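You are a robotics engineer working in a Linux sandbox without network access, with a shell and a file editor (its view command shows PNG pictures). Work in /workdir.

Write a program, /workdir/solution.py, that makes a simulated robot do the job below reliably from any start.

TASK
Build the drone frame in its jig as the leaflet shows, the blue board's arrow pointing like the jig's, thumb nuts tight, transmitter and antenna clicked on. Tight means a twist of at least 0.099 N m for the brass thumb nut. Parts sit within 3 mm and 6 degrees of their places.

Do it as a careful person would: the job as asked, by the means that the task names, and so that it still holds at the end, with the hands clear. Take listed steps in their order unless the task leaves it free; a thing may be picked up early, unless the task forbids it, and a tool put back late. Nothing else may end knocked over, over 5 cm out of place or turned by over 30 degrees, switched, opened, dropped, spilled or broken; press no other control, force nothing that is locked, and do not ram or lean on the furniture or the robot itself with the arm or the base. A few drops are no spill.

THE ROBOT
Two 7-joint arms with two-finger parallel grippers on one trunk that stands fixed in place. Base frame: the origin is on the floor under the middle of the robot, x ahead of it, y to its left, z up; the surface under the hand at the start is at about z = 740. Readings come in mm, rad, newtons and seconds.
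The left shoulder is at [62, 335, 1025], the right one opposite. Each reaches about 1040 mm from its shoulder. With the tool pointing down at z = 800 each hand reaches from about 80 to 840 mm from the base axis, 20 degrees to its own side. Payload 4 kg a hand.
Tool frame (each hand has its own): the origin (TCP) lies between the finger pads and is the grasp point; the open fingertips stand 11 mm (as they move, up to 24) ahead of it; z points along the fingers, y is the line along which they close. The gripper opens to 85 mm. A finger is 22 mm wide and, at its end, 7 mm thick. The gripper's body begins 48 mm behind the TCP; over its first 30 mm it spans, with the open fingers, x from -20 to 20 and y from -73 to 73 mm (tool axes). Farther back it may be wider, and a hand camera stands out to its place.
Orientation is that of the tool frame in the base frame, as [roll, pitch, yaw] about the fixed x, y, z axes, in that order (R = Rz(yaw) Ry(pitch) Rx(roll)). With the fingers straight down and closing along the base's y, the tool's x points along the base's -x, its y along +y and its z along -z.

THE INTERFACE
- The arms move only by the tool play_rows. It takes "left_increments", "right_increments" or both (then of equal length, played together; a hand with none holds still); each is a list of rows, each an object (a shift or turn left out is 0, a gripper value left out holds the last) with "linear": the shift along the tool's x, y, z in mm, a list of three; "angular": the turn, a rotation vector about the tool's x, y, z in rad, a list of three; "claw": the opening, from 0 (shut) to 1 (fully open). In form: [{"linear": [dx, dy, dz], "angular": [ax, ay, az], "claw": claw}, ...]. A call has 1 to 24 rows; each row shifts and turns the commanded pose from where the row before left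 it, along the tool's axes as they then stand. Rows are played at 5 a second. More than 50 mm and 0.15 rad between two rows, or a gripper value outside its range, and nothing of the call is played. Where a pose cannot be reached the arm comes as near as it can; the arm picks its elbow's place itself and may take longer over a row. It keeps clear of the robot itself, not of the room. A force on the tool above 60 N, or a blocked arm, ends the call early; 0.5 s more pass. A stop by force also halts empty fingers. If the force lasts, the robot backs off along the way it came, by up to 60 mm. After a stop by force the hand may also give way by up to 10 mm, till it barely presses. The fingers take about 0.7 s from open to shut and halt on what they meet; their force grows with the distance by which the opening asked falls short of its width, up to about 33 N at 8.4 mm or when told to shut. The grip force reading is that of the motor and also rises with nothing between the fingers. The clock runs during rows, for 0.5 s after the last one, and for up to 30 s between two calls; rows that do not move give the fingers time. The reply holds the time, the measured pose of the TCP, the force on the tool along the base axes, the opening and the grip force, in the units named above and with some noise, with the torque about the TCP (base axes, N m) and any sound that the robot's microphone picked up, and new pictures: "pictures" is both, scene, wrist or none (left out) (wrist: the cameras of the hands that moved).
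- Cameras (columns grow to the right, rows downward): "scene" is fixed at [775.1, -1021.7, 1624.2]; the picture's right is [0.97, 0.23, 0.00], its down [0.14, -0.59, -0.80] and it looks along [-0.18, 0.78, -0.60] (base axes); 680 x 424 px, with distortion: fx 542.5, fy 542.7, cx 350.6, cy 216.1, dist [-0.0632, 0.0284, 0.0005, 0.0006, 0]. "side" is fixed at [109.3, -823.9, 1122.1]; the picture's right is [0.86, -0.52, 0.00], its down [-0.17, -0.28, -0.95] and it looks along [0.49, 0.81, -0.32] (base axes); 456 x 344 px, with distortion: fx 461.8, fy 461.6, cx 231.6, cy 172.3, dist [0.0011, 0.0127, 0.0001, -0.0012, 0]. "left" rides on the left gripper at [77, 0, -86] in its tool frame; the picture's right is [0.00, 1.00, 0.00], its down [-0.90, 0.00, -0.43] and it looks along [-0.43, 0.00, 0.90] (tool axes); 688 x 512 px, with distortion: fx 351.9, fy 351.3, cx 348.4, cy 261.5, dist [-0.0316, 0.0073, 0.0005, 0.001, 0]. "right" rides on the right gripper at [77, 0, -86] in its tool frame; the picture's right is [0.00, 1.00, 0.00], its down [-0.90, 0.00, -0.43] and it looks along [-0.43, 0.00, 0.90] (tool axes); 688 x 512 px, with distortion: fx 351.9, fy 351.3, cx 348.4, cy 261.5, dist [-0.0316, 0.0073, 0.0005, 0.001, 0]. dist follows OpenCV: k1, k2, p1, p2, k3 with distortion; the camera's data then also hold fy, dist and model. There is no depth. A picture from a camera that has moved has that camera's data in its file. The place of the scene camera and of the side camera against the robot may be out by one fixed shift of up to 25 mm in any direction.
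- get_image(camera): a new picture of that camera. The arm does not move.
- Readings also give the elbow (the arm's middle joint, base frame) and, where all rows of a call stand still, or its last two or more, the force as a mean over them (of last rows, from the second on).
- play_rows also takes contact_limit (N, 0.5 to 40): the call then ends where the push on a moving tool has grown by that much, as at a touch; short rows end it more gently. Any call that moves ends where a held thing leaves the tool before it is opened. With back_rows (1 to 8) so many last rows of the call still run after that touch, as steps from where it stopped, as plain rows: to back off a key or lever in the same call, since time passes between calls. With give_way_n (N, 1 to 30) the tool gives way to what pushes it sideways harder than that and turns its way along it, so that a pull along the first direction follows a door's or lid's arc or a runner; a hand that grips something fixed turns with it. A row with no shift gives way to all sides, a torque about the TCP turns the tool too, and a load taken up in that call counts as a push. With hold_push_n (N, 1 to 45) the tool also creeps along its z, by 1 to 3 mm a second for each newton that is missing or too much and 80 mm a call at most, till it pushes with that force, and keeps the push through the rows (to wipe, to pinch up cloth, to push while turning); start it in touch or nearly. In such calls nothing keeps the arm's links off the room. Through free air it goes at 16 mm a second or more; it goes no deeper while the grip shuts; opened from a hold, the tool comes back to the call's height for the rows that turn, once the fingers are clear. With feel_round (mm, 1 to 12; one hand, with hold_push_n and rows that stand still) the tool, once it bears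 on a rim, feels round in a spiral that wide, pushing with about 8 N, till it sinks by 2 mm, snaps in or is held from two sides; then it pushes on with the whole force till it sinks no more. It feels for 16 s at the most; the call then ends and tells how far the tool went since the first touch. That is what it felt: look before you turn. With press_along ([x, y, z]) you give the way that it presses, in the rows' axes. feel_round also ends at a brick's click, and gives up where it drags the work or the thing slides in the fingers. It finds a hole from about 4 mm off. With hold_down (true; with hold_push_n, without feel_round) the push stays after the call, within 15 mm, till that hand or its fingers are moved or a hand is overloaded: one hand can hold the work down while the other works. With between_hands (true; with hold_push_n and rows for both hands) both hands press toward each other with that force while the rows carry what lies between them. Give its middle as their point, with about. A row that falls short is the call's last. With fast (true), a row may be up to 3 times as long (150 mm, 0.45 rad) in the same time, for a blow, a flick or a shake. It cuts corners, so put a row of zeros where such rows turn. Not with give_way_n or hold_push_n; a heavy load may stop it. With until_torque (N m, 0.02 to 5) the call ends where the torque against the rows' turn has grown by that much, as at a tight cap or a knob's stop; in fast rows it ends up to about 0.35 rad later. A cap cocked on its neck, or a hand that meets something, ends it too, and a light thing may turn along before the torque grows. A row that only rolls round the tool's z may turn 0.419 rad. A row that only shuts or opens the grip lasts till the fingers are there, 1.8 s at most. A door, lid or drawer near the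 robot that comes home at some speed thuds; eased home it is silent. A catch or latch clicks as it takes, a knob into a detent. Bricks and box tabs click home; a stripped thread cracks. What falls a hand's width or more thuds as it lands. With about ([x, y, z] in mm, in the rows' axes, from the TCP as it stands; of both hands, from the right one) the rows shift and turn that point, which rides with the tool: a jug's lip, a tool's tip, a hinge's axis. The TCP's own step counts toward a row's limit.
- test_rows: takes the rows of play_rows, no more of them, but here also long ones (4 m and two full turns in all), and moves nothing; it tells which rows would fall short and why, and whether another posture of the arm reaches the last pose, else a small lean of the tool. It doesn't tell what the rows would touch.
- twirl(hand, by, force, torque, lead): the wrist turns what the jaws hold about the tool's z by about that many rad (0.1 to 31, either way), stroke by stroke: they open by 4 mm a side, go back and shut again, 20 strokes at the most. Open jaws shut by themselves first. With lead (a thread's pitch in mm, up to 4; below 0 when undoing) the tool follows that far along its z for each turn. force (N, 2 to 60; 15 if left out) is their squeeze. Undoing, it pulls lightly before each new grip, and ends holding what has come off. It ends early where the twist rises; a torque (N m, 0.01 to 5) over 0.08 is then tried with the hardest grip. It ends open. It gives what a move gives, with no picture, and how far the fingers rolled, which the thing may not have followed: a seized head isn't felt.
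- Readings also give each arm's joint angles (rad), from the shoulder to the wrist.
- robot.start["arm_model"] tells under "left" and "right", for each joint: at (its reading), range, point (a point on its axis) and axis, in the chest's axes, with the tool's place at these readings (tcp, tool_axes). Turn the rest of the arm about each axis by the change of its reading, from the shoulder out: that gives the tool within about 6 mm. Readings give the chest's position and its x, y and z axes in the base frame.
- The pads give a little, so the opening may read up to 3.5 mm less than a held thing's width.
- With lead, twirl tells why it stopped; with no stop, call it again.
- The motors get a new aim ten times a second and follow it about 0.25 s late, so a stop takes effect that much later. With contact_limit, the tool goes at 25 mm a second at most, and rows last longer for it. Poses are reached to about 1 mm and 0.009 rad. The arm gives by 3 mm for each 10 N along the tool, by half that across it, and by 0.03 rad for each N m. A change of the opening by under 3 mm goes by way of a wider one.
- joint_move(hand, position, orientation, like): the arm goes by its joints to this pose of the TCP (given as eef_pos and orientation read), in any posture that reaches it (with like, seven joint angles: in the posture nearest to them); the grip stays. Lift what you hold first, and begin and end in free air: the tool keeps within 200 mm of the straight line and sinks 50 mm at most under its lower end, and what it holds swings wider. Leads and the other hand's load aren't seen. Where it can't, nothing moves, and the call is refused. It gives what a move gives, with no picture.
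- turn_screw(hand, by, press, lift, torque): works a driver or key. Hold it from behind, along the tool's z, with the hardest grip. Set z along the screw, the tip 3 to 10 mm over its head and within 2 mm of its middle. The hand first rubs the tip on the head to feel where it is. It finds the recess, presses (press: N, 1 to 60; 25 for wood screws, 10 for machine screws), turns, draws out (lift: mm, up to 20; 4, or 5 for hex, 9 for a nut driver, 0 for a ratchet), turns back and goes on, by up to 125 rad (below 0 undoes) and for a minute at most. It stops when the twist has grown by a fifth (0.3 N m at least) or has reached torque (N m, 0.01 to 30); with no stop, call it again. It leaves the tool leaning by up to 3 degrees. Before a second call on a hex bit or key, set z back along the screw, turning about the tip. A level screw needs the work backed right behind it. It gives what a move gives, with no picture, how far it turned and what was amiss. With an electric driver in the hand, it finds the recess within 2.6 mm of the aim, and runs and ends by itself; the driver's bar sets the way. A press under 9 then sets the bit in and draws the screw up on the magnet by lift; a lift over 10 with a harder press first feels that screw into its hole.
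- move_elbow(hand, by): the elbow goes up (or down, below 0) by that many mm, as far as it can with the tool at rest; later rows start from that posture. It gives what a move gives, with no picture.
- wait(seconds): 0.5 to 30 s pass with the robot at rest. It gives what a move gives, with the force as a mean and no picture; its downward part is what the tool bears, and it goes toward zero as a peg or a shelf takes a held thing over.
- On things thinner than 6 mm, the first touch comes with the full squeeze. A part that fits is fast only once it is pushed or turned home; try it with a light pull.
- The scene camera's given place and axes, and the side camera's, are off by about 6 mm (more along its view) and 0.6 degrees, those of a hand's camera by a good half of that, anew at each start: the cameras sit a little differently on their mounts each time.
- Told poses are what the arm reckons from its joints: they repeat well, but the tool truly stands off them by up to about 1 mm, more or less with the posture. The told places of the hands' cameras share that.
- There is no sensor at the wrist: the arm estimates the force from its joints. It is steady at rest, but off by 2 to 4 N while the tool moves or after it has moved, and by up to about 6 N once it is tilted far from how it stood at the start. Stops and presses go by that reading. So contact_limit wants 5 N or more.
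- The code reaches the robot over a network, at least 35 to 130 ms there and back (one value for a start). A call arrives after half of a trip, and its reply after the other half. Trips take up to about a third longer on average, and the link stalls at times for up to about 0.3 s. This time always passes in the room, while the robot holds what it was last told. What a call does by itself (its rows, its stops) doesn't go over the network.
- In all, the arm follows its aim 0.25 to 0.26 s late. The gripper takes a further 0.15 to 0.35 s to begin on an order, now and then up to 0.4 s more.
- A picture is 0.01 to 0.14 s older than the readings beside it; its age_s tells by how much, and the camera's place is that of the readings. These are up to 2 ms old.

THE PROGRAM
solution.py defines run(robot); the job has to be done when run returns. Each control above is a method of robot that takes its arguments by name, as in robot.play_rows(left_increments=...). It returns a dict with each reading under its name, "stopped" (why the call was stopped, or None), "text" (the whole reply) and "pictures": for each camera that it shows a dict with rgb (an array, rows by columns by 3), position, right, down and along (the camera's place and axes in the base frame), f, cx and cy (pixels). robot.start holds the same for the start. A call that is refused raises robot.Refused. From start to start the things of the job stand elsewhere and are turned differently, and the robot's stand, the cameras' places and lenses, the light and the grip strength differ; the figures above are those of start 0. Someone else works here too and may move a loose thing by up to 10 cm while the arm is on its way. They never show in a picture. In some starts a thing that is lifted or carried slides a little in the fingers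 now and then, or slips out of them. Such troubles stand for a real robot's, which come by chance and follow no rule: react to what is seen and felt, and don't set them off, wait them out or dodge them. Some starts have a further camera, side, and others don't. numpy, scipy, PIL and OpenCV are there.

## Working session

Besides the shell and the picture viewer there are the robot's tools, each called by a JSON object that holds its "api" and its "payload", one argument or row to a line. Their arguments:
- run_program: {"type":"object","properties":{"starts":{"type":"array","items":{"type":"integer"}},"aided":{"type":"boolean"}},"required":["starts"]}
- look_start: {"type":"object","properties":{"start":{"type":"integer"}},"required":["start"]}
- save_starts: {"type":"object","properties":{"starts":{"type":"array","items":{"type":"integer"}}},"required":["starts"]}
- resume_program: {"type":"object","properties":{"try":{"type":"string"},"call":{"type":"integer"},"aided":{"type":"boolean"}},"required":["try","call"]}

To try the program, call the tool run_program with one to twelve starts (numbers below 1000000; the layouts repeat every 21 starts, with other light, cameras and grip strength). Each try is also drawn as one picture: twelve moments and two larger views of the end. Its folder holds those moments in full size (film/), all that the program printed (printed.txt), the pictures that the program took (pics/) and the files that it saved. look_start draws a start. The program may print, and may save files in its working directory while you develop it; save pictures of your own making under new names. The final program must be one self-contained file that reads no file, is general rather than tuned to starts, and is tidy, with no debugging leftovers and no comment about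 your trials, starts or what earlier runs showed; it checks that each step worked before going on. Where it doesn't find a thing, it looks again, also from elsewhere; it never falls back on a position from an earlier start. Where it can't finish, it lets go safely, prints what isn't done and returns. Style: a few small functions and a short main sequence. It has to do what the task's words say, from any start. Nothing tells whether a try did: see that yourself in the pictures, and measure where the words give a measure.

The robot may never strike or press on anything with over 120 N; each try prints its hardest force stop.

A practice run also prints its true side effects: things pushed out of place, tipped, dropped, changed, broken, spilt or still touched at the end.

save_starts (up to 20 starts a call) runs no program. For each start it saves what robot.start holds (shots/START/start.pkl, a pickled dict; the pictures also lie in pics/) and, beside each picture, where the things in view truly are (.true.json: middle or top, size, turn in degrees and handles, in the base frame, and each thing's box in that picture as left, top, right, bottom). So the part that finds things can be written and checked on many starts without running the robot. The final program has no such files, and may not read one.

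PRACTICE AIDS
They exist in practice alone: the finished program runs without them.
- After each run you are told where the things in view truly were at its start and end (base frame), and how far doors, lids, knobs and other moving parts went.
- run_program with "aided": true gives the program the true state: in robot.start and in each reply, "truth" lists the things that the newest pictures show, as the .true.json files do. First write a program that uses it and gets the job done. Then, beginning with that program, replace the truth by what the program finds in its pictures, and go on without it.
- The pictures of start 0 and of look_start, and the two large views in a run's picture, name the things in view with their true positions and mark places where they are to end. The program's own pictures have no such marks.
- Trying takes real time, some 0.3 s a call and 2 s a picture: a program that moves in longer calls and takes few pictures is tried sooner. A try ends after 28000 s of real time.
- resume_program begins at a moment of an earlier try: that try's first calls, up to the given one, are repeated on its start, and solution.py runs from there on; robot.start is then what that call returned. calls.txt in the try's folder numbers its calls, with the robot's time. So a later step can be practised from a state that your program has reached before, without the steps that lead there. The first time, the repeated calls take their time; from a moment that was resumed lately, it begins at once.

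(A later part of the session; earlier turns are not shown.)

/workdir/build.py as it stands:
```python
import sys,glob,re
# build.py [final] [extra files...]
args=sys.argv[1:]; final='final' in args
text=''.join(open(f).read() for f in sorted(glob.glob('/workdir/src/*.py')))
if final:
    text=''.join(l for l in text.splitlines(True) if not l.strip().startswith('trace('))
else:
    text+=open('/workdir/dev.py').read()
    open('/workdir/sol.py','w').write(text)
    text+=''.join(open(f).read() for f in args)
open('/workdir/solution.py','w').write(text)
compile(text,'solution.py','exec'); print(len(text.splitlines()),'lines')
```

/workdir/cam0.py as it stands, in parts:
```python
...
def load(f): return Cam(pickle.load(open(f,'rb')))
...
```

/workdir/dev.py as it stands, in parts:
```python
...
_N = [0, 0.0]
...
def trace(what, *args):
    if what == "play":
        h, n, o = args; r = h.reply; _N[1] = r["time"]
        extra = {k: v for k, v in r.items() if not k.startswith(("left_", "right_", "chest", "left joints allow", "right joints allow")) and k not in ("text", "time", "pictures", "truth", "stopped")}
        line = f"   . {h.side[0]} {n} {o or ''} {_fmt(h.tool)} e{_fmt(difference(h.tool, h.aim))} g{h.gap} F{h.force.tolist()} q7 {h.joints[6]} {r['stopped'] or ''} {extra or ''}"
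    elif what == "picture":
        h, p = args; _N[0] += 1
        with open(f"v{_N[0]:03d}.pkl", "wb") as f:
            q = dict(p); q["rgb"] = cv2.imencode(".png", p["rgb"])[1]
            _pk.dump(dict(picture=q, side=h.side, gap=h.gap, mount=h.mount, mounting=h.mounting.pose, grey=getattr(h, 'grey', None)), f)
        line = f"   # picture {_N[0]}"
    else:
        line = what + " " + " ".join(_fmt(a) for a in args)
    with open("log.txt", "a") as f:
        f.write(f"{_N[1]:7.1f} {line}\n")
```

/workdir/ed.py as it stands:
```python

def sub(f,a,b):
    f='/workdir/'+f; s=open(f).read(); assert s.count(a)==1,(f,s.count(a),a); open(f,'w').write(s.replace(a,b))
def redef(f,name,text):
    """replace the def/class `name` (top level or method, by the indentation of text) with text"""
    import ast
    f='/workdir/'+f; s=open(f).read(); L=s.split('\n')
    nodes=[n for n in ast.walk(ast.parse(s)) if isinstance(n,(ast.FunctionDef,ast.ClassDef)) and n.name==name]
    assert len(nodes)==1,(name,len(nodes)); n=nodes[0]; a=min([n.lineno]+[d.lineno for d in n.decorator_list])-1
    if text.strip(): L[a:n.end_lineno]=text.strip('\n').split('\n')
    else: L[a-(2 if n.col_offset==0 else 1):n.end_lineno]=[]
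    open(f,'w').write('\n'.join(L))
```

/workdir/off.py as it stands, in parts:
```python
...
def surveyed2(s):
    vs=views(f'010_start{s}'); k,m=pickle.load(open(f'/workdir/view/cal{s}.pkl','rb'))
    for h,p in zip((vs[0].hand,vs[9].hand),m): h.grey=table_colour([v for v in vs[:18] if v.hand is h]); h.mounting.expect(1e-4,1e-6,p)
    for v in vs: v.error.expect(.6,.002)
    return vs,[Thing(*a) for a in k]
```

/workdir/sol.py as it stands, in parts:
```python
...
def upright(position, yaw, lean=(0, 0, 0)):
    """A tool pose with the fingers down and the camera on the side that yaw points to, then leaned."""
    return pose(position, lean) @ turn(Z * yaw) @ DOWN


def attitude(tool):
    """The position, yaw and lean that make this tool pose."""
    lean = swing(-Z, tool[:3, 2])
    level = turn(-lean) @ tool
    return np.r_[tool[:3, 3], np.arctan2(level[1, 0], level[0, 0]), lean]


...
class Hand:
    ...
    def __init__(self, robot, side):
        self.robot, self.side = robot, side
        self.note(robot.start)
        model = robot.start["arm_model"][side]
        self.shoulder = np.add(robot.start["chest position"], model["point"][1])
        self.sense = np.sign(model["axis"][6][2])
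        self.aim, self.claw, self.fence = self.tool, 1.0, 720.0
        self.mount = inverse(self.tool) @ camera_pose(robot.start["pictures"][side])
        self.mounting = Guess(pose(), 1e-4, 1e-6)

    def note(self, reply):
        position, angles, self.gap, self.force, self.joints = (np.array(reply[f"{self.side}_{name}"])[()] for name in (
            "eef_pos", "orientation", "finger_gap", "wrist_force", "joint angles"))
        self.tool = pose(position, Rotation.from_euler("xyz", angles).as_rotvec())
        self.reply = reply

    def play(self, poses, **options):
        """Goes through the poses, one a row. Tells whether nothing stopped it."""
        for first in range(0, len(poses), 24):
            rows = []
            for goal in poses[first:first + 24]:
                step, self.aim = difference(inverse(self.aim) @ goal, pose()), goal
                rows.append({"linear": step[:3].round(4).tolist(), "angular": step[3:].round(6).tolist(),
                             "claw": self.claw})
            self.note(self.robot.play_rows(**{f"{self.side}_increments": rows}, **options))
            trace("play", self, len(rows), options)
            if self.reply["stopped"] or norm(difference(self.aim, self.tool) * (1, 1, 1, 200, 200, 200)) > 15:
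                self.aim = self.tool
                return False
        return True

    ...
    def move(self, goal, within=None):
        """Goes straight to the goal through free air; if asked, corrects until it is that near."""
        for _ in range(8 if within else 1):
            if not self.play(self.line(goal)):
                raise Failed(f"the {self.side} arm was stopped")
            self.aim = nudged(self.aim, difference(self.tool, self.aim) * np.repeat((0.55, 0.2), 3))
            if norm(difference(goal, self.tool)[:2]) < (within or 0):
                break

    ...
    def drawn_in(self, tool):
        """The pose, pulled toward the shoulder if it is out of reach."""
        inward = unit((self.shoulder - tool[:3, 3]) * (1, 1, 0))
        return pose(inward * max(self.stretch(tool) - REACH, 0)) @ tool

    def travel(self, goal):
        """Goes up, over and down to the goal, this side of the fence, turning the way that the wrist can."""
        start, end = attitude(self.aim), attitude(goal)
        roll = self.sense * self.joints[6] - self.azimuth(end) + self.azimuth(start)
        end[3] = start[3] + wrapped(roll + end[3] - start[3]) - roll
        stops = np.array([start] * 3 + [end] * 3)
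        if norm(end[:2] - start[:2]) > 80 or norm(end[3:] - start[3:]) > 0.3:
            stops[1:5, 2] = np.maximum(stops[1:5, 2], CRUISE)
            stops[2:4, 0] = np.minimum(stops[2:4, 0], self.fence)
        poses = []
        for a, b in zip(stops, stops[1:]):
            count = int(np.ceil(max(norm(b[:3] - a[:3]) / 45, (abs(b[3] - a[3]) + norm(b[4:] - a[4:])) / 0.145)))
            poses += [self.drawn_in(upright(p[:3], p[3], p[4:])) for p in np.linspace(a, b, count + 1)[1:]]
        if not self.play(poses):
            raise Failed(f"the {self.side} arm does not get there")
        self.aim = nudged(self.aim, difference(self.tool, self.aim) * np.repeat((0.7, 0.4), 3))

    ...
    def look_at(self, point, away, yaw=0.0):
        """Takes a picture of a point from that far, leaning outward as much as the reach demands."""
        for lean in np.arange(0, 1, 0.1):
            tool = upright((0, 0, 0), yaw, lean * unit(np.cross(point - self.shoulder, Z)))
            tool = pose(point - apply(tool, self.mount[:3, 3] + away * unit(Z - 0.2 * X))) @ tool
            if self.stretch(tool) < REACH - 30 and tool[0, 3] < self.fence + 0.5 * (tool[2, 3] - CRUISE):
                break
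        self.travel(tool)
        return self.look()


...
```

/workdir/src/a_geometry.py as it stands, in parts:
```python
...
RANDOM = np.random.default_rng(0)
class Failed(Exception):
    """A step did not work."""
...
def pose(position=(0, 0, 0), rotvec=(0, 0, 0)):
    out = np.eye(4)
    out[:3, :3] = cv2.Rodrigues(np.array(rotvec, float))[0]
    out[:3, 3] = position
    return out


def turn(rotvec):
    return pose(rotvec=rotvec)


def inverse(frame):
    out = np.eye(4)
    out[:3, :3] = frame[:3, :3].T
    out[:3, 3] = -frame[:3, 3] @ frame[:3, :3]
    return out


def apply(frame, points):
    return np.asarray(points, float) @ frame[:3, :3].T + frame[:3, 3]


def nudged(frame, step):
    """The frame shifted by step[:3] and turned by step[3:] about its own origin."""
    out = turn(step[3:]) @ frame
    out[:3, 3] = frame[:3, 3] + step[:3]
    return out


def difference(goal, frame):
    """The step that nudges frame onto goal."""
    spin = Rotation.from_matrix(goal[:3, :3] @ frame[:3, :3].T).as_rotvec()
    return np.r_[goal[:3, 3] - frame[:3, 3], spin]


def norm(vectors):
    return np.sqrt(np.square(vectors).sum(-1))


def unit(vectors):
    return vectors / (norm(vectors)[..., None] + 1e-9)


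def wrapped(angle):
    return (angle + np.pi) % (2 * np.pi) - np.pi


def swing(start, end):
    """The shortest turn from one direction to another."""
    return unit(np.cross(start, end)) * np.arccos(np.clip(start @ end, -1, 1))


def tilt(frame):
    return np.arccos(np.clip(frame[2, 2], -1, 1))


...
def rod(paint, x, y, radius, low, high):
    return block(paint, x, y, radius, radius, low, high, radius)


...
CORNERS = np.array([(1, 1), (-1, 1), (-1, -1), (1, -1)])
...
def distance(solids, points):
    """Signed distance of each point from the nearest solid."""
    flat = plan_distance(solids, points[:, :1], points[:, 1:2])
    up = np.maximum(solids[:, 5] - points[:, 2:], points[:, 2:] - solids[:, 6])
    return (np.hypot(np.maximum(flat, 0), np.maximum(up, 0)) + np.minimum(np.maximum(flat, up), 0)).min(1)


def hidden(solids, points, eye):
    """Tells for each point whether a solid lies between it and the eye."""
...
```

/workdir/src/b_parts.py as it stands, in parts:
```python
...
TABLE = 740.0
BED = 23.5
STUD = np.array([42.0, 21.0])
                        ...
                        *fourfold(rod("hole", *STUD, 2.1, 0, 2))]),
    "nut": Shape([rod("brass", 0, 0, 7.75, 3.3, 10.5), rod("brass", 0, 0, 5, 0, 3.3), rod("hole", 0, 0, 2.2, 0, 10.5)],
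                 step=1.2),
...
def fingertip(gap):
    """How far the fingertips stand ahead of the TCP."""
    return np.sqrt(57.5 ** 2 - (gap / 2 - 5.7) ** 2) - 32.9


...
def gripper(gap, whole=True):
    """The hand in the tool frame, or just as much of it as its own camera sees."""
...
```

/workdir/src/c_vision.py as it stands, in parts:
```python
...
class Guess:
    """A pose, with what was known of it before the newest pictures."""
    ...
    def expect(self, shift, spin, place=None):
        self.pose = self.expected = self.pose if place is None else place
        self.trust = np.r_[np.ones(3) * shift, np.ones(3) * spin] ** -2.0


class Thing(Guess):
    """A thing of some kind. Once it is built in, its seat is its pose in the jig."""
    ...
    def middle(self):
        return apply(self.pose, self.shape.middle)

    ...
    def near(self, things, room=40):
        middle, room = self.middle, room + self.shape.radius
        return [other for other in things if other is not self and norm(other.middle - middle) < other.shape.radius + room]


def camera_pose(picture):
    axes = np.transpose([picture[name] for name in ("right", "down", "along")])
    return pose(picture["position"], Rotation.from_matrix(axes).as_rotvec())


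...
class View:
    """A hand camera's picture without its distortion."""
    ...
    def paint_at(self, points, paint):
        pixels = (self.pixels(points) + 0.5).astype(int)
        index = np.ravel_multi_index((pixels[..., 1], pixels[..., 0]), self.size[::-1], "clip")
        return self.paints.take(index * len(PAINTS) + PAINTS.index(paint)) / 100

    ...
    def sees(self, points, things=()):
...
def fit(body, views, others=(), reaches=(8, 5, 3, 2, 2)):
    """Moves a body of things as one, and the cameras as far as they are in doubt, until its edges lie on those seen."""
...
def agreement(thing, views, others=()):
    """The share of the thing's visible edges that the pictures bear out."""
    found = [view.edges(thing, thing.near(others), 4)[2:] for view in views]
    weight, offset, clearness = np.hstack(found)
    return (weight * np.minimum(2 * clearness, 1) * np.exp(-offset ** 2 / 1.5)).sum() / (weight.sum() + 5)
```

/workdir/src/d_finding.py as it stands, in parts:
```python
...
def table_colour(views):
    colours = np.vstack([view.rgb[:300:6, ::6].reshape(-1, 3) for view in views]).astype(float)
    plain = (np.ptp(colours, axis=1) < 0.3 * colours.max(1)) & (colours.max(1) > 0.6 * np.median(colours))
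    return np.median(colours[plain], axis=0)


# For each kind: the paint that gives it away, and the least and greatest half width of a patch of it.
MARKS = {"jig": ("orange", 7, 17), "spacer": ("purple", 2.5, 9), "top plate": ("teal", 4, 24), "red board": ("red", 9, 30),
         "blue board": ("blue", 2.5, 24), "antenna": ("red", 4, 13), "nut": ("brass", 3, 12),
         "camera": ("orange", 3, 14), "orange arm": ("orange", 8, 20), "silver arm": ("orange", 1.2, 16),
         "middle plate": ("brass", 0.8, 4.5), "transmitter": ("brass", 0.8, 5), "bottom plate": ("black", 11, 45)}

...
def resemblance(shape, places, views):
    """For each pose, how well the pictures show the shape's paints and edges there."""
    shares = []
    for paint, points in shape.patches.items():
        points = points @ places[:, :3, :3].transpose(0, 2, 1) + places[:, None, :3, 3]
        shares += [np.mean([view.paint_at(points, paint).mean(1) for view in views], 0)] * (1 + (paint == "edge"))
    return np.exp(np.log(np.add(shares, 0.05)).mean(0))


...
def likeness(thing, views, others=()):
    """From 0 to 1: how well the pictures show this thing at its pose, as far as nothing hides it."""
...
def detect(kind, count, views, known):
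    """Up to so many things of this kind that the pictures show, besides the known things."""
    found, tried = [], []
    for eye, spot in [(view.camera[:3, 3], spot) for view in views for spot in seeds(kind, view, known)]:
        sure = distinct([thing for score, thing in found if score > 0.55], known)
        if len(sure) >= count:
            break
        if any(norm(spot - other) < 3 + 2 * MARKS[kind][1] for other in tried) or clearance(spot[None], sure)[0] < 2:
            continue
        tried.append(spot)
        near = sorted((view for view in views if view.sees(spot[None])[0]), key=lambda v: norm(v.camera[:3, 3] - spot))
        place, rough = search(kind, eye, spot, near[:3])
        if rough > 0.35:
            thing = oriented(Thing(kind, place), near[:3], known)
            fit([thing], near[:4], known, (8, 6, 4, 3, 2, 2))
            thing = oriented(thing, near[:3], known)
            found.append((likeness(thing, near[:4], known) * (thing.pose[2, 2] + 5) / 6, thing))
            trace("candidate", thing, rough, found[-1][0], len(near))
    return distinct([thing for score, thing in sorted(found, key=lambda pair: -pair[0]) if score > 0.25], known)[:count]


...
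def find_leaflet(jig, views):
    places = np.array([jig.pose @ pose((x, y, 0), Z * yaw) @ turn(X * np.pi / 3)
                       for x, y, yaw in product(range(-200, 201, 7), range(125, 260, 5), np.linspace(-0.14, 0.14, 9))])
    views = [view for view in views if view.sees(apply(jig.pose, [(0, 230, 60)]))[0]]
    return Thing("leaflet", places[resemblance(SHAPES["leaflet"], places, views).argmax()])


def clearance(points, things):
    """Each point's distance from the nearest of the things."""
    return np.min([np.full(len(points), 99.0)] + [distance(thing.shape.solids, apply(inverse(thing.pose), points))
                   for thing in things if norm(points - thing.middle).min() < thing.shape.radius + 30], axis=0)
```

View /workdir/view/a.png

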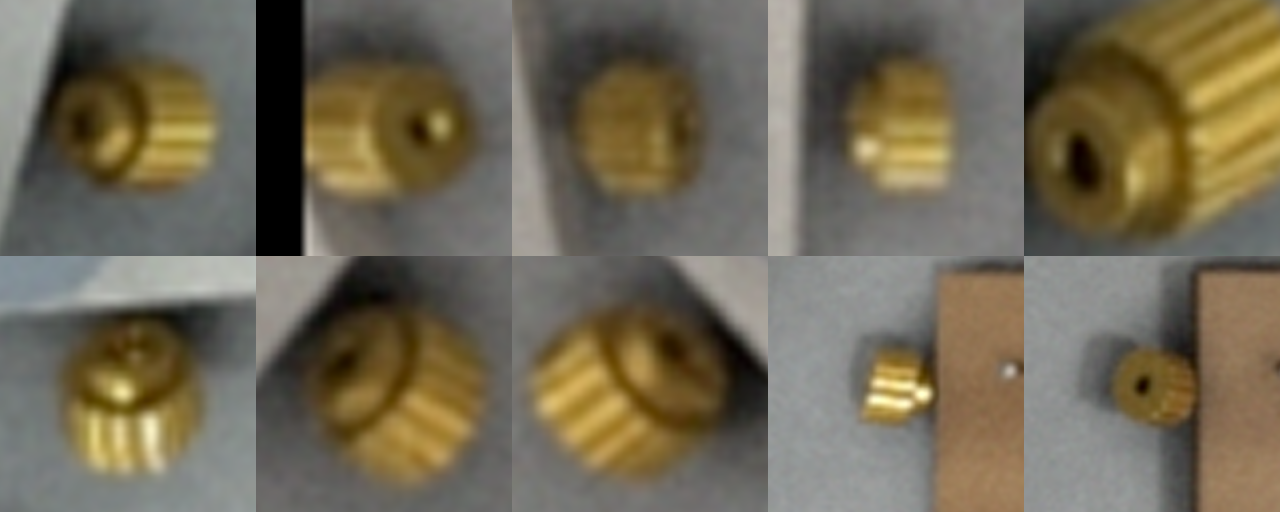

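```bash
cd /workdir && cat > src/e_hand.py <<'E'


# ---------------------------------------------------------------- moving

DOWN = turn(X * np.pi)
CRUISE = TABLE + 130
WRIST, REACH = 309.5, 724.0


def upright(position, yaw, lean=(0, 0, 0)):
    """A tool pose with the fingers down and the camera on the side that yaw points to, then leaned."""
    return pose(position, lean) @ turn(Z * yaw) @ DOWN


def attitude(tool):
    """The position, yaw and lean that make this tool pose."""
    lean = swing(-Z, tool[:3, 2])
    level = turn(-lean) @ tool
    return np.r_[tool[:3, 3], np.arctan2(level[1, 0], level[0, 0]), lean]


def raised(frame, by):
    return pose(Z * by) @ frame


class Hand:
    """One arm. Its aim is the pose it was last told, tool the pose it reads, hold the held part's pose in the tool."""

    def __init__(self, robot, side):
        self.robot, self.side, self.held, self.hold = robot, side, None, None
        self.note(robot.start)
        model = robot.start["arm_model"][side]
        self.shoulder = np.add(robot.start["chest position"], model["point"][1])
        self.sense = np.sign(model["axis"][6][2])
        self.aim, self.claw, self.fence = self.tool, 1.0, 720.0
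        self.mount = inverse(self.tool) @ camera_pose(robot.start["pictures"][side])
        self.mounting = Guess(pose(), 1e-4, 1e-6)
        self.rest = upright((500, 1.5 * self.shoulder[1], TABLE + 200), 0)

    def note(self, reply):
        position, angles, self.gap, self.force, self.joints = (np.array(reply[f"{self.side}_{name}"])[()] for name in (
            "eef_pos", "orientation", "finger_gap", "wrist_force", "joint angles"))
        self.tool = pose(position, Rotation.from_euler("xyz", angles).as_rotvec())
        self.reply = reply
        if self.held:
            self.held.pose = self.tool @ self.hold

    def call(self, control, **arguments):
        self.note(getattr(self.robot, control)(hand=self.side, **arguments))
        trace("play", self, control, arguments)
        self.aim = self.tool

    def play(self, poses, **options):
        """Goes through the poses, one a row. Tells whether nothing stopped it."""
        for first in range(0, len(poses), 24):
            rows = []
            for goal in poses[first:first + 24]:
                step, self.aim = difference(inverse(self.aim) @ goal, pose()), goal
                rows.append({"linear": step[:3].round(4).tolist(), "angular": step[3:].round(6).tolist(),
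                             "claw": self.claw})
            self.note(self.robot.play_rows(**{f"{self.side}_increments": rows}, **options))
            trace("play", self, len(rows), options)
            if self.reply["stopped"] or norm(difference(self.aim, self.tool) * (1, 1, 1, 200, 200, 200)) > 15:
                self.aim = self.tool
                return False
        return True

    def line(self, goal, stride=45.0):
        step = difference(goal, self.aim)
        count = int(max(norm(step[:3]) / stride, norm(step[3:]) / 0.14)) + 1
        return [nudged(self.aim, step * (k + 1) / count) for k in range(count)]

    def move(self, goal, within=None):
        """Goes straight to the goal through free air; if asked, corrects until it is that near."""
        for _ in range(8 if within else 1):
            if not self.play(self.line(goal)):
                raise Failed(f"the {self.side} arm was stopped")
            self.aim = nudged(self.aim, difference(self.tool, self.aim) * np.repeat((0.55, 0.2), 3))
            if norm(difference(goal, self.tool)[:2]) < (within or 0):
                break

    def lower(self, by, limit=6, stride=2.0):
        """Goes down by so much, or until it touches. Tells how far it fell short."""
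        goal = raised(self.aim, -by)
        bottom = self.tool[2, 3] - by
        self.play(self.line(goal, stride), contact_limit=limit)
        return self.tool[2, 3] - bottom

    def azimuth(self, point):
        return np.arctan2(point[1] - self.shoulder[1], point[0] - self.shoulder[0])

    def wrist(self, tools):
        return tools[..., :3, 3] - WRIST * tools[..., :3, 2] - self.shoulder

    def strain(self, tools):
        """How awkward these tool poses are for the arm; 99 or more where it cannot take them."""
        wrist, (x, y, z) = self.wrist(tools), np.moveaxis(tools[..., :3, :3], -1, 0)
        outward = unit(wrist * (1, 1, 0))
        side, lean = np.cross(Z, outward), np.arccos(np.clip(-z[..., 2], -1, 1))
        roll = np.abs(np.arctan2((x * side).sum(-1), -(y * side).sum(-1)))
        cramped = np.maximum(380 - norm(wrist[..., :2]), 0) / 100
        return (lean ** 2 + np.abs((z * side).sum(-1)) + np.maximum(-(z * outward).sum(-1), 0) + (roll / 2.8) ** 4
                + cramped ** 2 + 99 * ((norm(wrist) > REACH) | (lean > 1.1) | (roll > 2.7)))

    def drawn_in(self, tool):
        """The pose, pulled toward the shoulder if it is out of reach."""
        wrist = self.wrist(tool)
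        return pose(-unit(wrist * (1, 1, 0)) * max(norm(wrist) - REACH - 4, 0)) @ tool

    def travel(self, goal):
        """Goes up, over and down to the goal, this side of the fence, turning the way that the wrist can."""
        if abs(self.joints[2]) > 0.6:
            self.call("move_elbow", by=150)
        start, end = attitude(self.aim), attitude(goal)
        roll = self.sense * self.joints[6] - self.azimuth(end) + self.azimuth(start)
        end[3] = start[3] + wrapped(roll + end[3] - start[3]) - roll
        stops = np.array([start] * 3 + [end] * 3)
        stops[1:5, 2] = max(start[2], end[2])
        if norm(end[:2] - start[:2]) > 110 or norm(end[3:] - start[3:]) > 0.3:
            hang = self.tool[2, 3] - self.held.skin[:, 2].min() if self.held else 0
            stops[1:5, 2] = max(stops[1, 2], CRUISE, CRUISE + hang - 25)
            stops[2:4, 0] = np.minimum(stops[2:4, 0], self.fence)
        poses = []
        for a, b in zip(stops, stops[1:]):
            count = int(np.ceil(max(norm(b[:3] - a[:3]) / 45, (abs(b[3] - a[3]) + norm(b[4:] - a[4:])) / 0.145)))
            poses += [self.drawn_in(upright(p[:3], p[3], p[4:])) for p in np.linspace(a, b, count + 1)[1:]]
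        if not self.play(poses):
            raise Failed(f"the {self.side} arm does not get there")
        self.aim = nudged(self.aim, difference(self.tool, self.aim) * np.repeat((0.7, 0.4), 3))

    def park(self):
        if norm(difference(self.rest, self.tool)) > 30:
            self.travel(self.rest)

    def open(self, gap, wait=True):
        self.claw, self.held = float(np.clip(gap / 85, 0, 1)), None
        self.play([self.aim] * 2 * wait)

    def look(self):
        self.play([self.aim])
        picture = self.robot.get_image(camera=self.side)["pictures"][self.side]
        trace("picture", self, picture)
        return View(self, picture)

    def look_at(self, point, away, yaw=0.0):
        """Takes a picture of a point from that far, leaning outward as much as the reach demands."""
        for lean in np.arange(0, 1, 0.1):
            tool = upright((0, 0, 0), yaw, lean * unit(np.cross(point - self.shoulder, Z)))
            tool = pose(point - apply(tool, self.mount[:3, 3] + away * unit(Z - 0.2 * X))) @ tool
            if norm(self.wrist(tool)) < REACH - 30 and tool[0, 3] < self.fence + 0.5 * (tool[2, 3] - CRUISE - 40):
                break
        self.travel(raised(tool, max(CRUISE - tool[2, 3], 0)))
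        return self.look()
E
cat > src/f_bench.py <<'E'


# ---------------------------------------------------------------- the bench

def seat_at(x, y, z, yaw=0.0):
    return pose((x, y, BED + z), Z * yaw)


def arm_seat(corner):
    return seat_at(*corner * STUD, 3, np.arctan2(*(corner * (np.cos(0.8727), np.sin(0.8727)))[::-1]))


# The leaflet's steps: each part and its seat in the jig, whose arrow is its x axis.
STEPS = [("bottom plate", seat_at(0, 0, 0)),
         *(("orange arm", arm_seat(corner)) for corner in CORNERS if corner[0] > 0),
         *(("silver arm", arm_seat(corner)) for corner in CORNERS if corner[0] < 0),
         ("middle plate", seat_at(0, 0, 8)), ("transmitter", seat_at(-66, 0, 10)),
         ("red board", seat_at(0, 0, 10)), ("blue board", seat_at(0, 0, 16.5)),
         *(("spacer", seat_at(*corner * STUD, 10)) for corner in CORNERS),
         ("camera", seat_at(STUD[0], 0, 10)), ("top plate", seat_at(0, 0, 40)),
         *(("nut", seat_at(*corner * STUD, 42)) for corner in CORNERS), ("antenna", seat_at(-71, 0, 20))]

SURVEY = [(420, 470), (640, 470), (870, 470), (870, 280), (640, 280), (870, 95), (640, 95), (400, 95), (420, 280)]


class Bench:
    """The two hands, and where everything is."""

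    def __init__(self, robot):
        self.hands = [Hand(robot, side) for side in ("left", "right")]
        self.jig, self.fixed, self.built, self.loose, self.views = None, [], [], [], []

    @property
    def things(self):
        return self.fixed + self.built + self.loose

    @property
    def frame(self):
        """The pose that the seats go by: the jig's, give or take the bottom plate's play in it."""
        return self.built[0].pose @ inverse(self.built[0].seat) if self.built else self.jig.pose

    def use(self, hand):
        for other in self.hands:
            if other is not hand:
                other.park()
        return hand

    def survey(self, hand):
        self.use(hand).open(85, wait=False)
        views = [hand.look_at(np.array([x, y * np.sign(hand.shoulder[1]), TABLE]) + RANDOM.uniform(-15, 15, 3), 335)
                 for x, y in SURVEY]
        for view in views:
            view.error.expect(0.5, 0.0015)
        self.views = [view for view in self.views if view.hand is not hand] + views
        return views

    def get_ready(self):
        """Finds the jig, calibrates each hand's camera on it, and finds the leaflet and the parts."""
        for hand in self.hands:
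            views = self.survey(hand)
            hand.grey = table_colour(views)
            self.jig = self.jig or next(iter(detect("jig", 1, views, []) or detect("jig", 1, self.survey(hand), [])), None)
            if not self.jig:
                raise Failed("the jig is not found")
            self.calibrate(hand, views)
        self.home, self.fixed = self.jig.pose, [self.jig, find_leaflet(self.jig, self.views)]
        for hand in self.hands:
            hand.fence = self.fixed[1].pose[0, 3] - 45
        for kind in list(MARKS)[1:]:
            self.take_stock(kind, self.views)
        trace("found", self.things)

    def calibrate(self, hand, views):
        point = self.jig.middle + 50 * unit((hand.shoulder - self.jig.middle) * (1, 1, 0))
        views = [view for view in views if view.sees(self.jig.middle[None])[0]]
        for yaw, away in ((-2, 250), (0, 230), (2, 250)):
            views.append(hand.look_at(point, away, hand.azimuth(point) + yaw))
            views[-1].error.expect(0.4, 0.001)
        level = pose((*self.jig.pose[:2, 3], TABLE), Z * np.arctan2(*self.jig.pose[1::-1, 0]))
        self.jig.expect((10, 10, 0.5), (0.002, 0.002, 0.1), level)
        hand.mounting.expect((3, 3, 6), 0.006)
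        fit([self.jig], views, (), (20, 20, 14, 14, 10, 8, 5, 3, 2, 2))
        hand.mounting.expect(1e-4, 1e-6)
        trace("calibrated", self.jig, difference(hand.mounting.pose, pose()), agreement(self.jig, views))

    def take_stock(self, kind, views):
        """Adds those missing parts of this kind that the pictures show."""
        missing = sum(step == kind for step, _ in STEPS) - sum(thing.kind == kind for thing in self.things)
        found = detect(kind, missing, views, self.things)
        self.loose += found
        return found

    def find(self, kind):
        for hand in self.hands * 2:
            if all(part.kind != kind for part in self.loose):
                self.take_stock(kind, self.survey(hand))
        for part in self.loose:
            if part.kind == kind:
                return part
        raise Failed(f"no {kind} is found")

    def find_again(self, part):
        """Looks round the spot where a part was, but no longer is."""
        self.loose.remove(part)
        spot = np.r_[part.middle[:2], TABLE]
        hand = self.use(min(self.hands, key=lambda hand: norm(hand.shoulder - spot)))
        hand.open(85, wait=False)
        views = [hand.look_at(spot + offset, 270) for offset in ((-25, -55, 0), (-25, 55, 0), (45, 0, 0))]
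        trace("again", self.take_stock(part.kind, views))

    def measure(self, view):
        """Locates the jig and what is built in it, as this picture has them."""
        self.jig.expect((3, 3, 1), (0.004, 0.004, 0.01), self.home)
        for body, reaches in (([self.jig], (14, 9, 5, 3, 2)), ([p for p in self.built if "arm" not in p.kind], (5, 3, 2, 2))):
            for part in self.built:
                part.expect((0.7, 0.7, 0.1), (0.001, 0.001, 0.01), self.jig.pose @ part.seat)
            if body:
                fit(body, [view], self.things, reaches)
        trace("measured", self.jig, difference(self.frame, self.jig.pose))

    def cluttered(self, points):
        """Tells for each point whether no picture shows bare table, or flat wood, behind it."""
        views = sorted(self.views, key=lambda view: norm(view.camera[:3, 3] - points[0]))[:6]
        return np.max([np.maximum(view.paint_at(points, "grey"), view.paint_at(points, "wood") * (points[:, 2] > TABLE + 12))
                       for view in views], 0) < 0.4
E
cat > src/g_planning.py <<'E'


# ---------------------------------------------------------------- choosing grips

LENGTHWISE, CROSSWISE, ANY_WAY = (0, np.pi), (np.pi / 2, -np.pi / 2), tuple(np.arange(16) * np.pi / 8)
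ARM_HOLDS = [(43, 0, LENGTHWISE, 12.8, 1.5, 6, 0), (20, 0, LENGTHWISE, 12.8, 1.5, 6, 1), (88.1, 0, ANY_WAY, 29.8, 1.5, 20, 2)]


def plate_holds(width, offsets):
    return [(x * sign, 0, LENGTHWISE, width, 0.8, 4, x / 40) for x in offsets for sign in ((1, -1) if x else (1,))]


# Where a part can be held: x, y, the hand's yaws, width, height of the fingertips and of the part there, drawback.
HOLDS = {"bottom plate": plate_holds(58, (0, 22, 45, 62)), "middle plate": plate_holds(56.2, (0, 18, 45, 62)),
         "top plate": plate_holds(56.2, (0, 18, 36)), "orange arm": ARM_HOLDS, "silver arm": ARM_HOLDS,
         "transmitter": [(0, 0, LENGTHWISE, 28.2, 3, 10, 0), (0, 0, CROSSWISE, 26.2, 3, 10, 0.5)],
         "red board": [(0, 0, LENGTHWISE + CROSSWISE, 41.2, 2, 6.5, 0)],
         "blue board": [(0, 0, LENGTHWISE, 39, 2, 7.7, 0), (0, 0, CROSSWISE, 39, 1.5, 6, 1)],
         "spacer": [(0, 0, ANY_WAY, 10.9, 15, 30, 0)], "nut": [(0, 0, ANY_WAY, 15.5, 3, 10.5, 0)],
         "camera": [(0, 0, LENGTHWISE, 58.8, 5, 18, 0), (13, 0, CROSSWISE, 32, 5, 18, 99)],
         "antenna": [(0, 0, ANY_WAY, 15.8, 41, 56, 0)]}
# How many ways round a part fits its seat.
WAYS = {"bottom plate": 2, "top plate": 2, "red board": 4, "spacer": 16, "nut": 16, "antenna": 16}
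PITCHES = (0, 0.2, -0.2, 0.4, -0.4, 0.6, -0.6, 0.8, -0.8, 1.0, -1.0)
DETOUR = 3.0

Grip = namedtuple("Grip", "pose width pitch drawback")
Plan = namedtuple("Plan", "cost hand grip seat")


@cache
def grips(kind):
    """Tool poses in the part's frame, with the pads' lowest corner at the given height and over the given spot."""
    found = []
    for (x, y, yaws, width, low, high, drawback), pitch in product(HOLDS[kind], PITCHES):
        pitched = turn(Y * pitch) @ DOWN
        pad = apply(pitched, [(a, 0, fingertip(width) - b) for a in range(-11, 12) for b in range(30)])
        bottom = pad[:, 2].min()
        shift = -pad[pad[:, 2] < bottom + high - low, 0].mean(), 0, low - bottom
        found += [Grip(pose((x, y, 0), Z * yaw) @ pose(shift) @ pitched, width, abs(pitch), drawback + abs(pitch))
                  for yaw in yaws]
    return found


def crowding(tool, gap, things):
    """How far the hand cuts into the room it should keep; it keeps the more, the farther from its fingertips."""
    hand, tip = gripper(round(gap)), fingertip(gap)
    things = [thing for thing in things if norm(thing.middle - tool[:3, 3]) < thing.shape.radius + 130]
    own = apply(tool, hand.skin[::7])
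    others = apply(inverse(tool), np.vstack([thing.skin[::2] for thing in things if thing.shape.radius < 100] + [Z]))
    room = np.r_[np.minimum(clearance(own, things), own[:, 2] - TABLE), distance(hand.solids, others)]
    return max(np.max(np.clip((tip - np.r_[hand.skin[::7, 2], others[:, 2]] - 12) / 12, 0, 10) - room), 0)


def best_plan(bench, part, seat=None, last=None):
    """The handiest way to take a part: straight to its seat if there is one, else to lay it down somewhere."""
    choices, ways = grips(part.kind), WAYS.get(part.kind, 1)
    poses, _, pitches, drawbacks = map(np.array, zip(*choices))
    seats = [] if seat is None else [seat @ turn(Z * 2 * np.pi * k / ways) for k in range(ways)]
    awry = 5 * pitches + 99 * (pitches > (0 if part.kind in ("nut", "antenna", "transmitter") else 0.4))
    plans = []
    for hand in bench.hands:
        taking = drawbacks + hand.strain(part.pose @ poses) + 0.3 * (norm(difference(hand.rest, hand.tool)) < 30)
        taking += [2 * sum(grip is tried for tried in part.tried) - bool(last and grip is last.grip and hand is last.hand)
                   for grip in choices]
        for goal in [*seats, None]:
            costs = taking + (DETOUR if goal is None else awry + hand.strain(bench.frame @ goal @ poses))
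            plans += [Plan(cost, hand, grip, goal) for cost, grip in zip(costs, choices) if cost < 20]
    best, at_pick = Plan(20, None, None, None), {}
    for plan in sorted(plans, key=lambda plan: plan.cost):
        grip, tool = plan.grip, part.pose @ plan.grip.pose
        if plan.cost >= best.cost:
            break
        if id(grip) not in at_pick:
            clutter = bench.cluttered(apply(tool, gripper(round(grip.width + 11)).skin[::3])).sum()
            at_pick[id(grip)] = crowding(tool, grip.width + 11, bench.things) ** 2 + np.sqrt(clutter) / 5
        cost = plan.cost + at_pick[id(grip)]
        if cost < best.cost and plan.seat is not None:
            cost += 2 * crowding(bench.frame @ plan.seat @ grip.pose, grip.width + 8, bench.things) ** 2
        best = min(best, plan._replace(cost=cost - 0.1), key=lambda plan: plan.cost)
    trace("plan", part, best.cost, best.hand and best.hand.side, best.grip and best.grip.pose, best.seat is not None, len(at_pick))
    if not best.hand:
        raise Failed(f"the {part.kind} cannot be gripped")
    return best


def vantage(hand, part, near):
    """A high tool pose that shows the part from as different a side as can be from the pose near it."""
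    def merit(tool):
        camera = tool @ hand.mount
        local = apply(inverse(camera), part.skin)
        seen = (np.abs(local[:, :2]) < local[:, 2:] * (0.85, 0.6)).all(1).mean()
        parallax = norm(unit(camera[:3, 3] - part.middle) - unit((near @ hand.mount)[:3, 3] - part.middle))
        return 2 * seen + parallax - 9 * (norm(hand.wrist(tool)) > REACH or tool[0, 3] > max(hand.fence, near[0, 3]))

    sideways = (-70, -35, 0, 35, 70) if near[0, 3] < hand.fence else (0,)
    return max((pose((x, y, CRUISE - near[2, 3])) @ near for x, y in product(range(-105, 71, 35), sideways)), key=merit)


def free_place(bench, hand):
    """An upright pose for the held part on bare table, in easy reach of both hands."""
    part, grip = hand.held, inverse(hand.hold)
    others = [thing for thing in bench.things if thing is not part]
    places = np.array([pose((x, y, TABLE), Z * yaw) @ pose(-part.shape.middle * (1, 1, 0))
                       for x, y, yaw in product(range(320, 720, 25), range(-350, 351, 25), ANY_WAY)])
    costs = norm(places[:, :2, 3] - (450, 0)) / 150 + hand.strain(places @ grip)
    for place in places[np.argsort(costs)]:
        skin = apply(place, part.shape.skin[::3] * (1, 1, 0) + Z)
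        if clearance(skin, others).min() > 30 and crowding(place @ grip, hand.gap + 12, others) < 4 \
                and not bench.cluttered(np.vstack([skin + (*corner * 14, 0) for corner in CORNERS] + [skin])).any():
            return place
    raise Failed("there is no free place on the table")


def lying_on(bench, part):
    """A loose part that lies on this one, if there is one."""
    back = inverse(part.pose)
    for other in part.near(bench.loose, 0):
        underside = other.skin[other.shape.skin[:, 2] == 0] - Z
        if hidden(part.shape.solids[:1], apply(back, underside), apply(back, part.middle - 1e4 * Z)).mean() > 0.03:
            return other
    return None


def in_the_way(bench):
    """A loose part that stands where the frame is to be built, if there is one."""
    frame = [Thing(kind, bench.jig.pose @ seat) for kind, seat in STEPS[len(bench.built):5]]
    return next((part for part in bench.loose if part.shape.radius < 40 and clearance(part.skin, frame).min() < 25), None)
E
cat > src/h_handling.py <<'E'


# ---------------------------------------------------------------- handling

# How far above its seat a part first meets what guides it.
ENTRY = {"bottom plate": 6.5, "orange arm": 46.6, "silver arm": 46.6, "middle plate": 41.6, "transmitter": 6.1,
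         "red board": 19.2, "blue board": 12.7, "spacer": 39.6, "camera": 30, "top plate": 9.6, "nut": 7.6, "antenna": 5.5}


def locate(bench, part, views):
    """Refines a loose part's pose in close pictures. If it is not there, looks for it and gives this go up."""
    part.expect((4, 4, 1.5 * len(views)), (2 / part.shape.radius, 2 / part.shape.radius, 0.1))
    fit([part], views, bench.things, (14, 10, 7, 5, 3, 2, 2))
    if tilt(part.pose) < 1.2 / part.shape.radius:
        part.expect(3, (1e-3, 1e-3, 0.1), nudged(part.pose, np.r_[0, 0, 0, swing(part.pose[:3, 2], Z)]))
        fit([part], views, bench.things, (4, 2, 2))
    score = likeness(part, views[-1:], bench.things)
    trace("located", part, score)
    if score < 0.3:
        bench.find_again(part)
        raise Failed(f"the {part.kind} is not where it was")


def pick(bench, part, seat=None):
    """Looks at the part from above and from close by, and takes it. Tells the plan that it went by."""
    plan = best_plan(bench, part, seat)
    hand, views = bench.use(plan.hand), []
    hand.open(85, wait=False)
    hand.travel(vantage(hand, part, part.pose @ plan.grip.pose @ pose(-35 * Z)))
    for _ in range(2):
        views.append(hand.look())
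        locate(bench, part, views)
        plan = best_plan(bench, part, seat, plan)
        if plan.hand is not hand:
            raise Failed(f"the {part.kind} is for the other hand")
        hand.open(plan.grip.width + 11, wait=len(views) == 1)
        hand.travel(part.pose @ plan.grip.pose @ pose(-35 * Z))
    part.tried.append(plan.grip)
    grasp(hand, part, plan.grip)
    return plan


def grasp(hand, part, grip):
    """Thin parts are taken as deep as what they lie on allows."""
    deeper = 3 * ("plate" in part.kind)
    hand.move(raised(part.pose @ grip.pose, 7), within=0.6)
    if hand.lower(7 + deeper) > deeper + 2.5:
        raise Failed(f"the fingers do not get round the {part.kind}")
    if hand.reply["stopped"]:
        hand.move(raised(hand.aim, fingertip(grip.width) - fingertip(hand.gap)))
    hand.open(0)
    if abs(hand.gap - grip.width + 1) > 3:
        raise Failed(f"the fingers missed the {part.kind}")
    slip = (inverse(part.pose @ grip.pose) @ hand.tool)[:3, 3] * (1, 0, 1)
    hand.held, hand.hold = part, inverse(grip.pose @ pose(slip))
    trace("grasped", slip)
    hand.move(raised(hand.aim, 30))


def measure_held(bench, hand, view):
    part = hand.held
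    part.expect((1.5, 1.5, 0.3), 0.02, view.tool @ hand.hold)
    fit([part], [view], (), (10, 7, 5, 3, 2, 2))
    trace("held", difference(inverse(view.tool) @ part.pose, hand.hold), likeness(part, [view]))
    hand.hold = inverse(view.tool) @ part.pose


def lay_down(bench, hand):
    part, place = hand.held, free_place(bench, hand)
    hand.travel(raised(place, 15) @ inverse(hand.hold))
    hand.lower(18)
    let_go(hand)
    part.pose, part.tried = place, []


def let_go(hand):
    hand.open(hand.gap + 9)
    hand.move(raised(hand.aim, 45))


def line_up(bench, hand, seat):
    """Brings the held part just over its guides, going by pictures that show both."""
    entry = ENTRY[hand.held.kind]
    hand.travel(raised(bench.frame @ seat, entry + 10) @ inverse(hand.hold))
    for _ in range(2):
        view = hand.look()
        bench.measure(view)
        measure_held(bench, hand, view)
        goal = raised(bench.frame @ seat, entry + 2.5)
        trace("off", difference(goal, hand.held.pose))
        hand.move(goal @ inverse(hand.hold), within=0.25)


def insert(bench, hand, seat):
    part = hand.held
    line_up(bench, hand, seat)
    short = hand.lower(part.pose[2, 3] - (bench.frame @ seat)[2, 3] + 1.5) - 1.5
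    trace("short", short, difference(bench.frame @ seat, part.pose))
    if short > 1.5 and part.kind != "nut":
        hand.look()
        raise SystemExit
    let_go(hand)
    bench.loose.remove(part)
    part.seat = seat
    bench.built.append(part)
    view = hand.look()
    bench.measure(view)
    part.expect(3, 0.1)
    fit([part], [view], bench.things)
    trace("seated", part.kind, difference(part.pose, bench.frame @ seat), likeness(part, [view], bench.things))


def build_in(bench, kind, seat):
    """One step of the leaflet, with whatever must be moved or taken afresh on the way."""
    for _ in range(6):
        try:
            part = bench.find(kind)
            hindrance = in_the_way(bench) or lying_on(bench, part)
            plan = pick(bench, hindrance) if hindrance else pick(bench, part, seat)
            if plan.seat is not None:
                return insert(bench, plan.hand, plan.seat)
            lay_down(bench, plan.hand)
        except Failed as trouble:
            trace("TROUBLE", trouble)
            if "where it was" not in str(trouble) and "other hand" not in str(trouble):
                raise
    raise Failed(f"the {kind} is not in its place")


def run(robot):
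    bench = Bench(robot)
    try:
        bench.get_ready()
        for kind, seat in STEPS:
            trace("step", bench, kind)
            build_in(bench, kind, seat)
    except (Failed, SystemExit) as trouble:
        print(f"Not finished, as {trouble}. Still to fit:", ", ".join(kind for kind, _ in STEPS[len(bench.built):][:1]))
E
python - <<'E'
from ed import *
sub('src/b_parts.py','rod("brass", 0, 0, 5, 0, 3.3)','rod("brass", 0, 0, 5.7, 0, 3.3)')
sub('src/d_finding.py','''        near = sorted((view for view in views if view.sees(spot[None])[0]), key=lambda v: norm(v.camera[:3, 3] - spot))
''','''        near = sorted((view for view in views if view.sees(spot[None])[0]),
                      key=lambda view: norm(view.camera[:3, 3] - spot) + 200 * (view.hand.shoulder[1] * spot[1] < 0))
''')
sub('dev.py',"q7 {h.joints[6]}","q{np.round(h.joints,1).tolist()}")
sub('dev.py','''    else:
        line = what''','''    elif what == "step":
        b, kind = args; n = len(b.built)
        pack = lambda ts: [(t.kind, t.pose, t.seat) for t in ts]
        _pk.dump(dict(time=_N[1], pic=_N[0], home=b.home, fixed=pack(b.fixed), built=pack(b.built), loose=pack(b.loose),
                      hands=[{k: getattr(h, k) for k in ("aim", "claw", "fence", "mount", "grey", "shoulder", "sense", "rest")} | dict(mounting=h.mounting.pose) for h in b.hands]), open(f"state{n:02d}.pkl", "wb"))
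        line = f"STEP {n} {kind} cpu {_time.process_time():.0f}"
    else:
        line = what''')
E
export OMP_NUM_THREADS=1 OPENBLAS_NUM_THREADS=1; python build.py && cat > t_plan.py <<'E'
from off import *
import sys
def bench_of(s):
    vs,_=surveyed2(s); k=[Thing(*a) for a in pickle.load(open(f'view/known{s}.pkl','rb'))]
    b=Bench.__new__(Bench); b.hands=[vs[0].hand,vs[9].hand]; b.views=vs[:18]; b.jig=k[0]; b.fixed=k[:2]; b.loose=k[2:]; b.built=[]
    for h in b.hands: h.rest=h.tool=upright((500,1.5*h.shoulder[1],940),0); h.fence=k[1].pose[0,3]-45
    return b
for s in map(int,sys.argv[1:]):
    b=bench_of(s); out=[]; t0=time.time()
    for kind,seat in STEPS:
        for _ in range(6):
            part=next((p for p in b.loose if p.kind==kind),None)
            if not part: out.append('NONE'); break
            hin=in_the_way(b) or lying_on(b,part); p=hin or part; t1=time.time()
            try: plan=best_plan(b,p,None if hin else seat)
            except Failed as e: out.append('FAIL '+p.kind); b.loose.remove(p); break
            out.append(f"{p.kind[:3]}{'!' if hin else ''} {plan.hand.side[0]}{plan.cost:.1f}"+(f" p{plan.grip.pitch}" if plan.grip.pitch else '')+(f' {time.time()-t1:.0f}s' if time.time()-t1>2 else ''))
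            if plan.seat is not None:
                b.loose.remove(p); p.seat=plan.seat; p.pose=b.frame@plan.seat; b.built.append(p); break
            plan.hand.held,plan.hand.hold,plan.hand.gap=p,inverse(plan.grip.pose),plan.grip.width
            p.pose=free_place(b,plan.hand); out[-1]+=f" >{p.middle[0]:.0f},{p.middle[1]:.0f}"
    print(s,'; '.join(out),f'{time.time()-t0:.0f}s',flush=True)
E
python t_plan.py 115 116 118 120 & python t_plan.py 121 123 124 126; wait
```

```text
1216 lines
115 bot l3.7; ora r3.4; ora l3.5; sil r3.6 p0.2; sil r5.9 p0.8 >395,25; sil l3.2; mid l3.8; tra l4.3; red l3.2; blu l10.9 p1.0 >495,-125; blu l3.1; spa l3.8; spa l4.1; spa r2.6; spa r2.4; FAIL camera; top l3.3; nut r2.0; nut r5.0 p0.4 >445,0; nut l2.5; nut r4.1; nut r6.3 p0.6 >470,25; nut r3.2; ant r6.5 p0.6 >445,0; ant l3.6 6s
121 ant! l6.9 >420,0; bot r5.0; ora l4.3; ora r3.6; sil r6.2 p0.6 >395,75; sil l3.1; sil l3.6; mid l3.1; tra l3.3; red l4.3; blu l3.1; spa r2.9; spa r2.5; spa r3.0; spa r4.1; cam l3.4; top l2.8; nut r3.5; nut r3.4; nut r2.4; nut r2.9; ant r3.6 6s
116 nut! r5.9 p0.4 >420,25; bot l3.6; ora r3.0; ora r2.8; sil r4.6 p0.2; sil r3.4; mid r3.1; tra l7.1 p1.0 >470,0; tra l3.6; red l3.6; blu l3.2; spa r3.1; spa l4.5; spa r4.4 p0.2; spa r2.8; cam l4.9 p0.2; top l4.4; nut r2.9; nut l4.7; nut r2.8; nut r4.1; ant l6.4 p1.0 >445,0; ant l3.8 5s
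123 nut! l5.6 >420,0; nut! l5.6 p0.4 >420,50; bot l3.3; ora r2.1; ora l2.9; sil r3.4; sil r3.1; mid l3.9; tra l2.9; red l4.4; blu r3.1; spa r3.3; spa r3.1; spa r3.3; spa r3.0; FAIL camera; top l3.5; nut r2.9; nut r2.8; nut l2.5; nut r6.1 p0.6 >445,0; nut r2.8; ant r5.8 p0.8 >445,0; ant l3.9 6s
118 bot r2.6; ora r3.0; ora l2.9; sil r4.2 p0.2; sil r2.7; mid l3.1; FAIL transmitter; red l3.9; blu l4.0; spa r2.9; spa l2.8; spa r2.8; spa r2.6; cam l10.9 p1.0 >445,-100; cam r2.9; top l2.7; nut r3.1; nut r5.6 p0.8 >420,0; nut l2.8; nut r2.9; nut r5.6 p1.0 >470,100; nut l2.8; ant l4.3 5s
124 nut! l5.8 p0.2 >470,-25; bot l2.3; ora r2.5; ora r3.6; sil r3.8 p0.2; sil r3.3; mid l3.6; tra r3.3; red l4.1; blu r4.4; spa l4.0; spa l4.6 p0.2; spa l3.0; spa r4.3 p0.2; cam l7.6 p0.6 >470,-100; cam l2.8; top l3.4; nut l3.2; nut r3.0; nut r2.8; nut l6.3 p0.2 >445,0; nut r2.6; ant r3.7 5s
120 spa! l5.8 p0.4 >445,25; nut! l5.8 p0.2 >395,0; bot l3.2; ora r6.7 p0.6 >420,100; ora r2.6; ora r3.2; sil r4.0 p0.2; sil r3.6; mid l3.6; tra l3.3; red l2.8; blu l4.1; spa r2.9; spa l3.9; spa l3.1; spa r4.7 p0.2; cam l6.6 p0.6 >470,0; cam l3.2; top l2.9; nut r2.5; nut l3.3; nut r3.8; nut r2.7; ant r9.7 p1.0 >445,0; ant l3.6 6s
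126 spa! l6.1 p0.4 >420,0; nut! l5.9 p0.4 >445,-50; bot r3.2; ora l4.3; ora r2.7; sil r4.3 p0.2; sil r3.7; mid r2.6; tra l3.1; red l3.5; blu l4.4; spa r5.2 p0.2; spa l4.4 p0.2; spa r3.1; spa r2.7; cam l4.9 p0.2; top l3.5; nut l2.8; nut l5.5 p1.0 >495,-100; nut l3.1; nut r3.4; nut l3.8; ant r6.4 p1.0 >420,0; ant l3.8 6s
```

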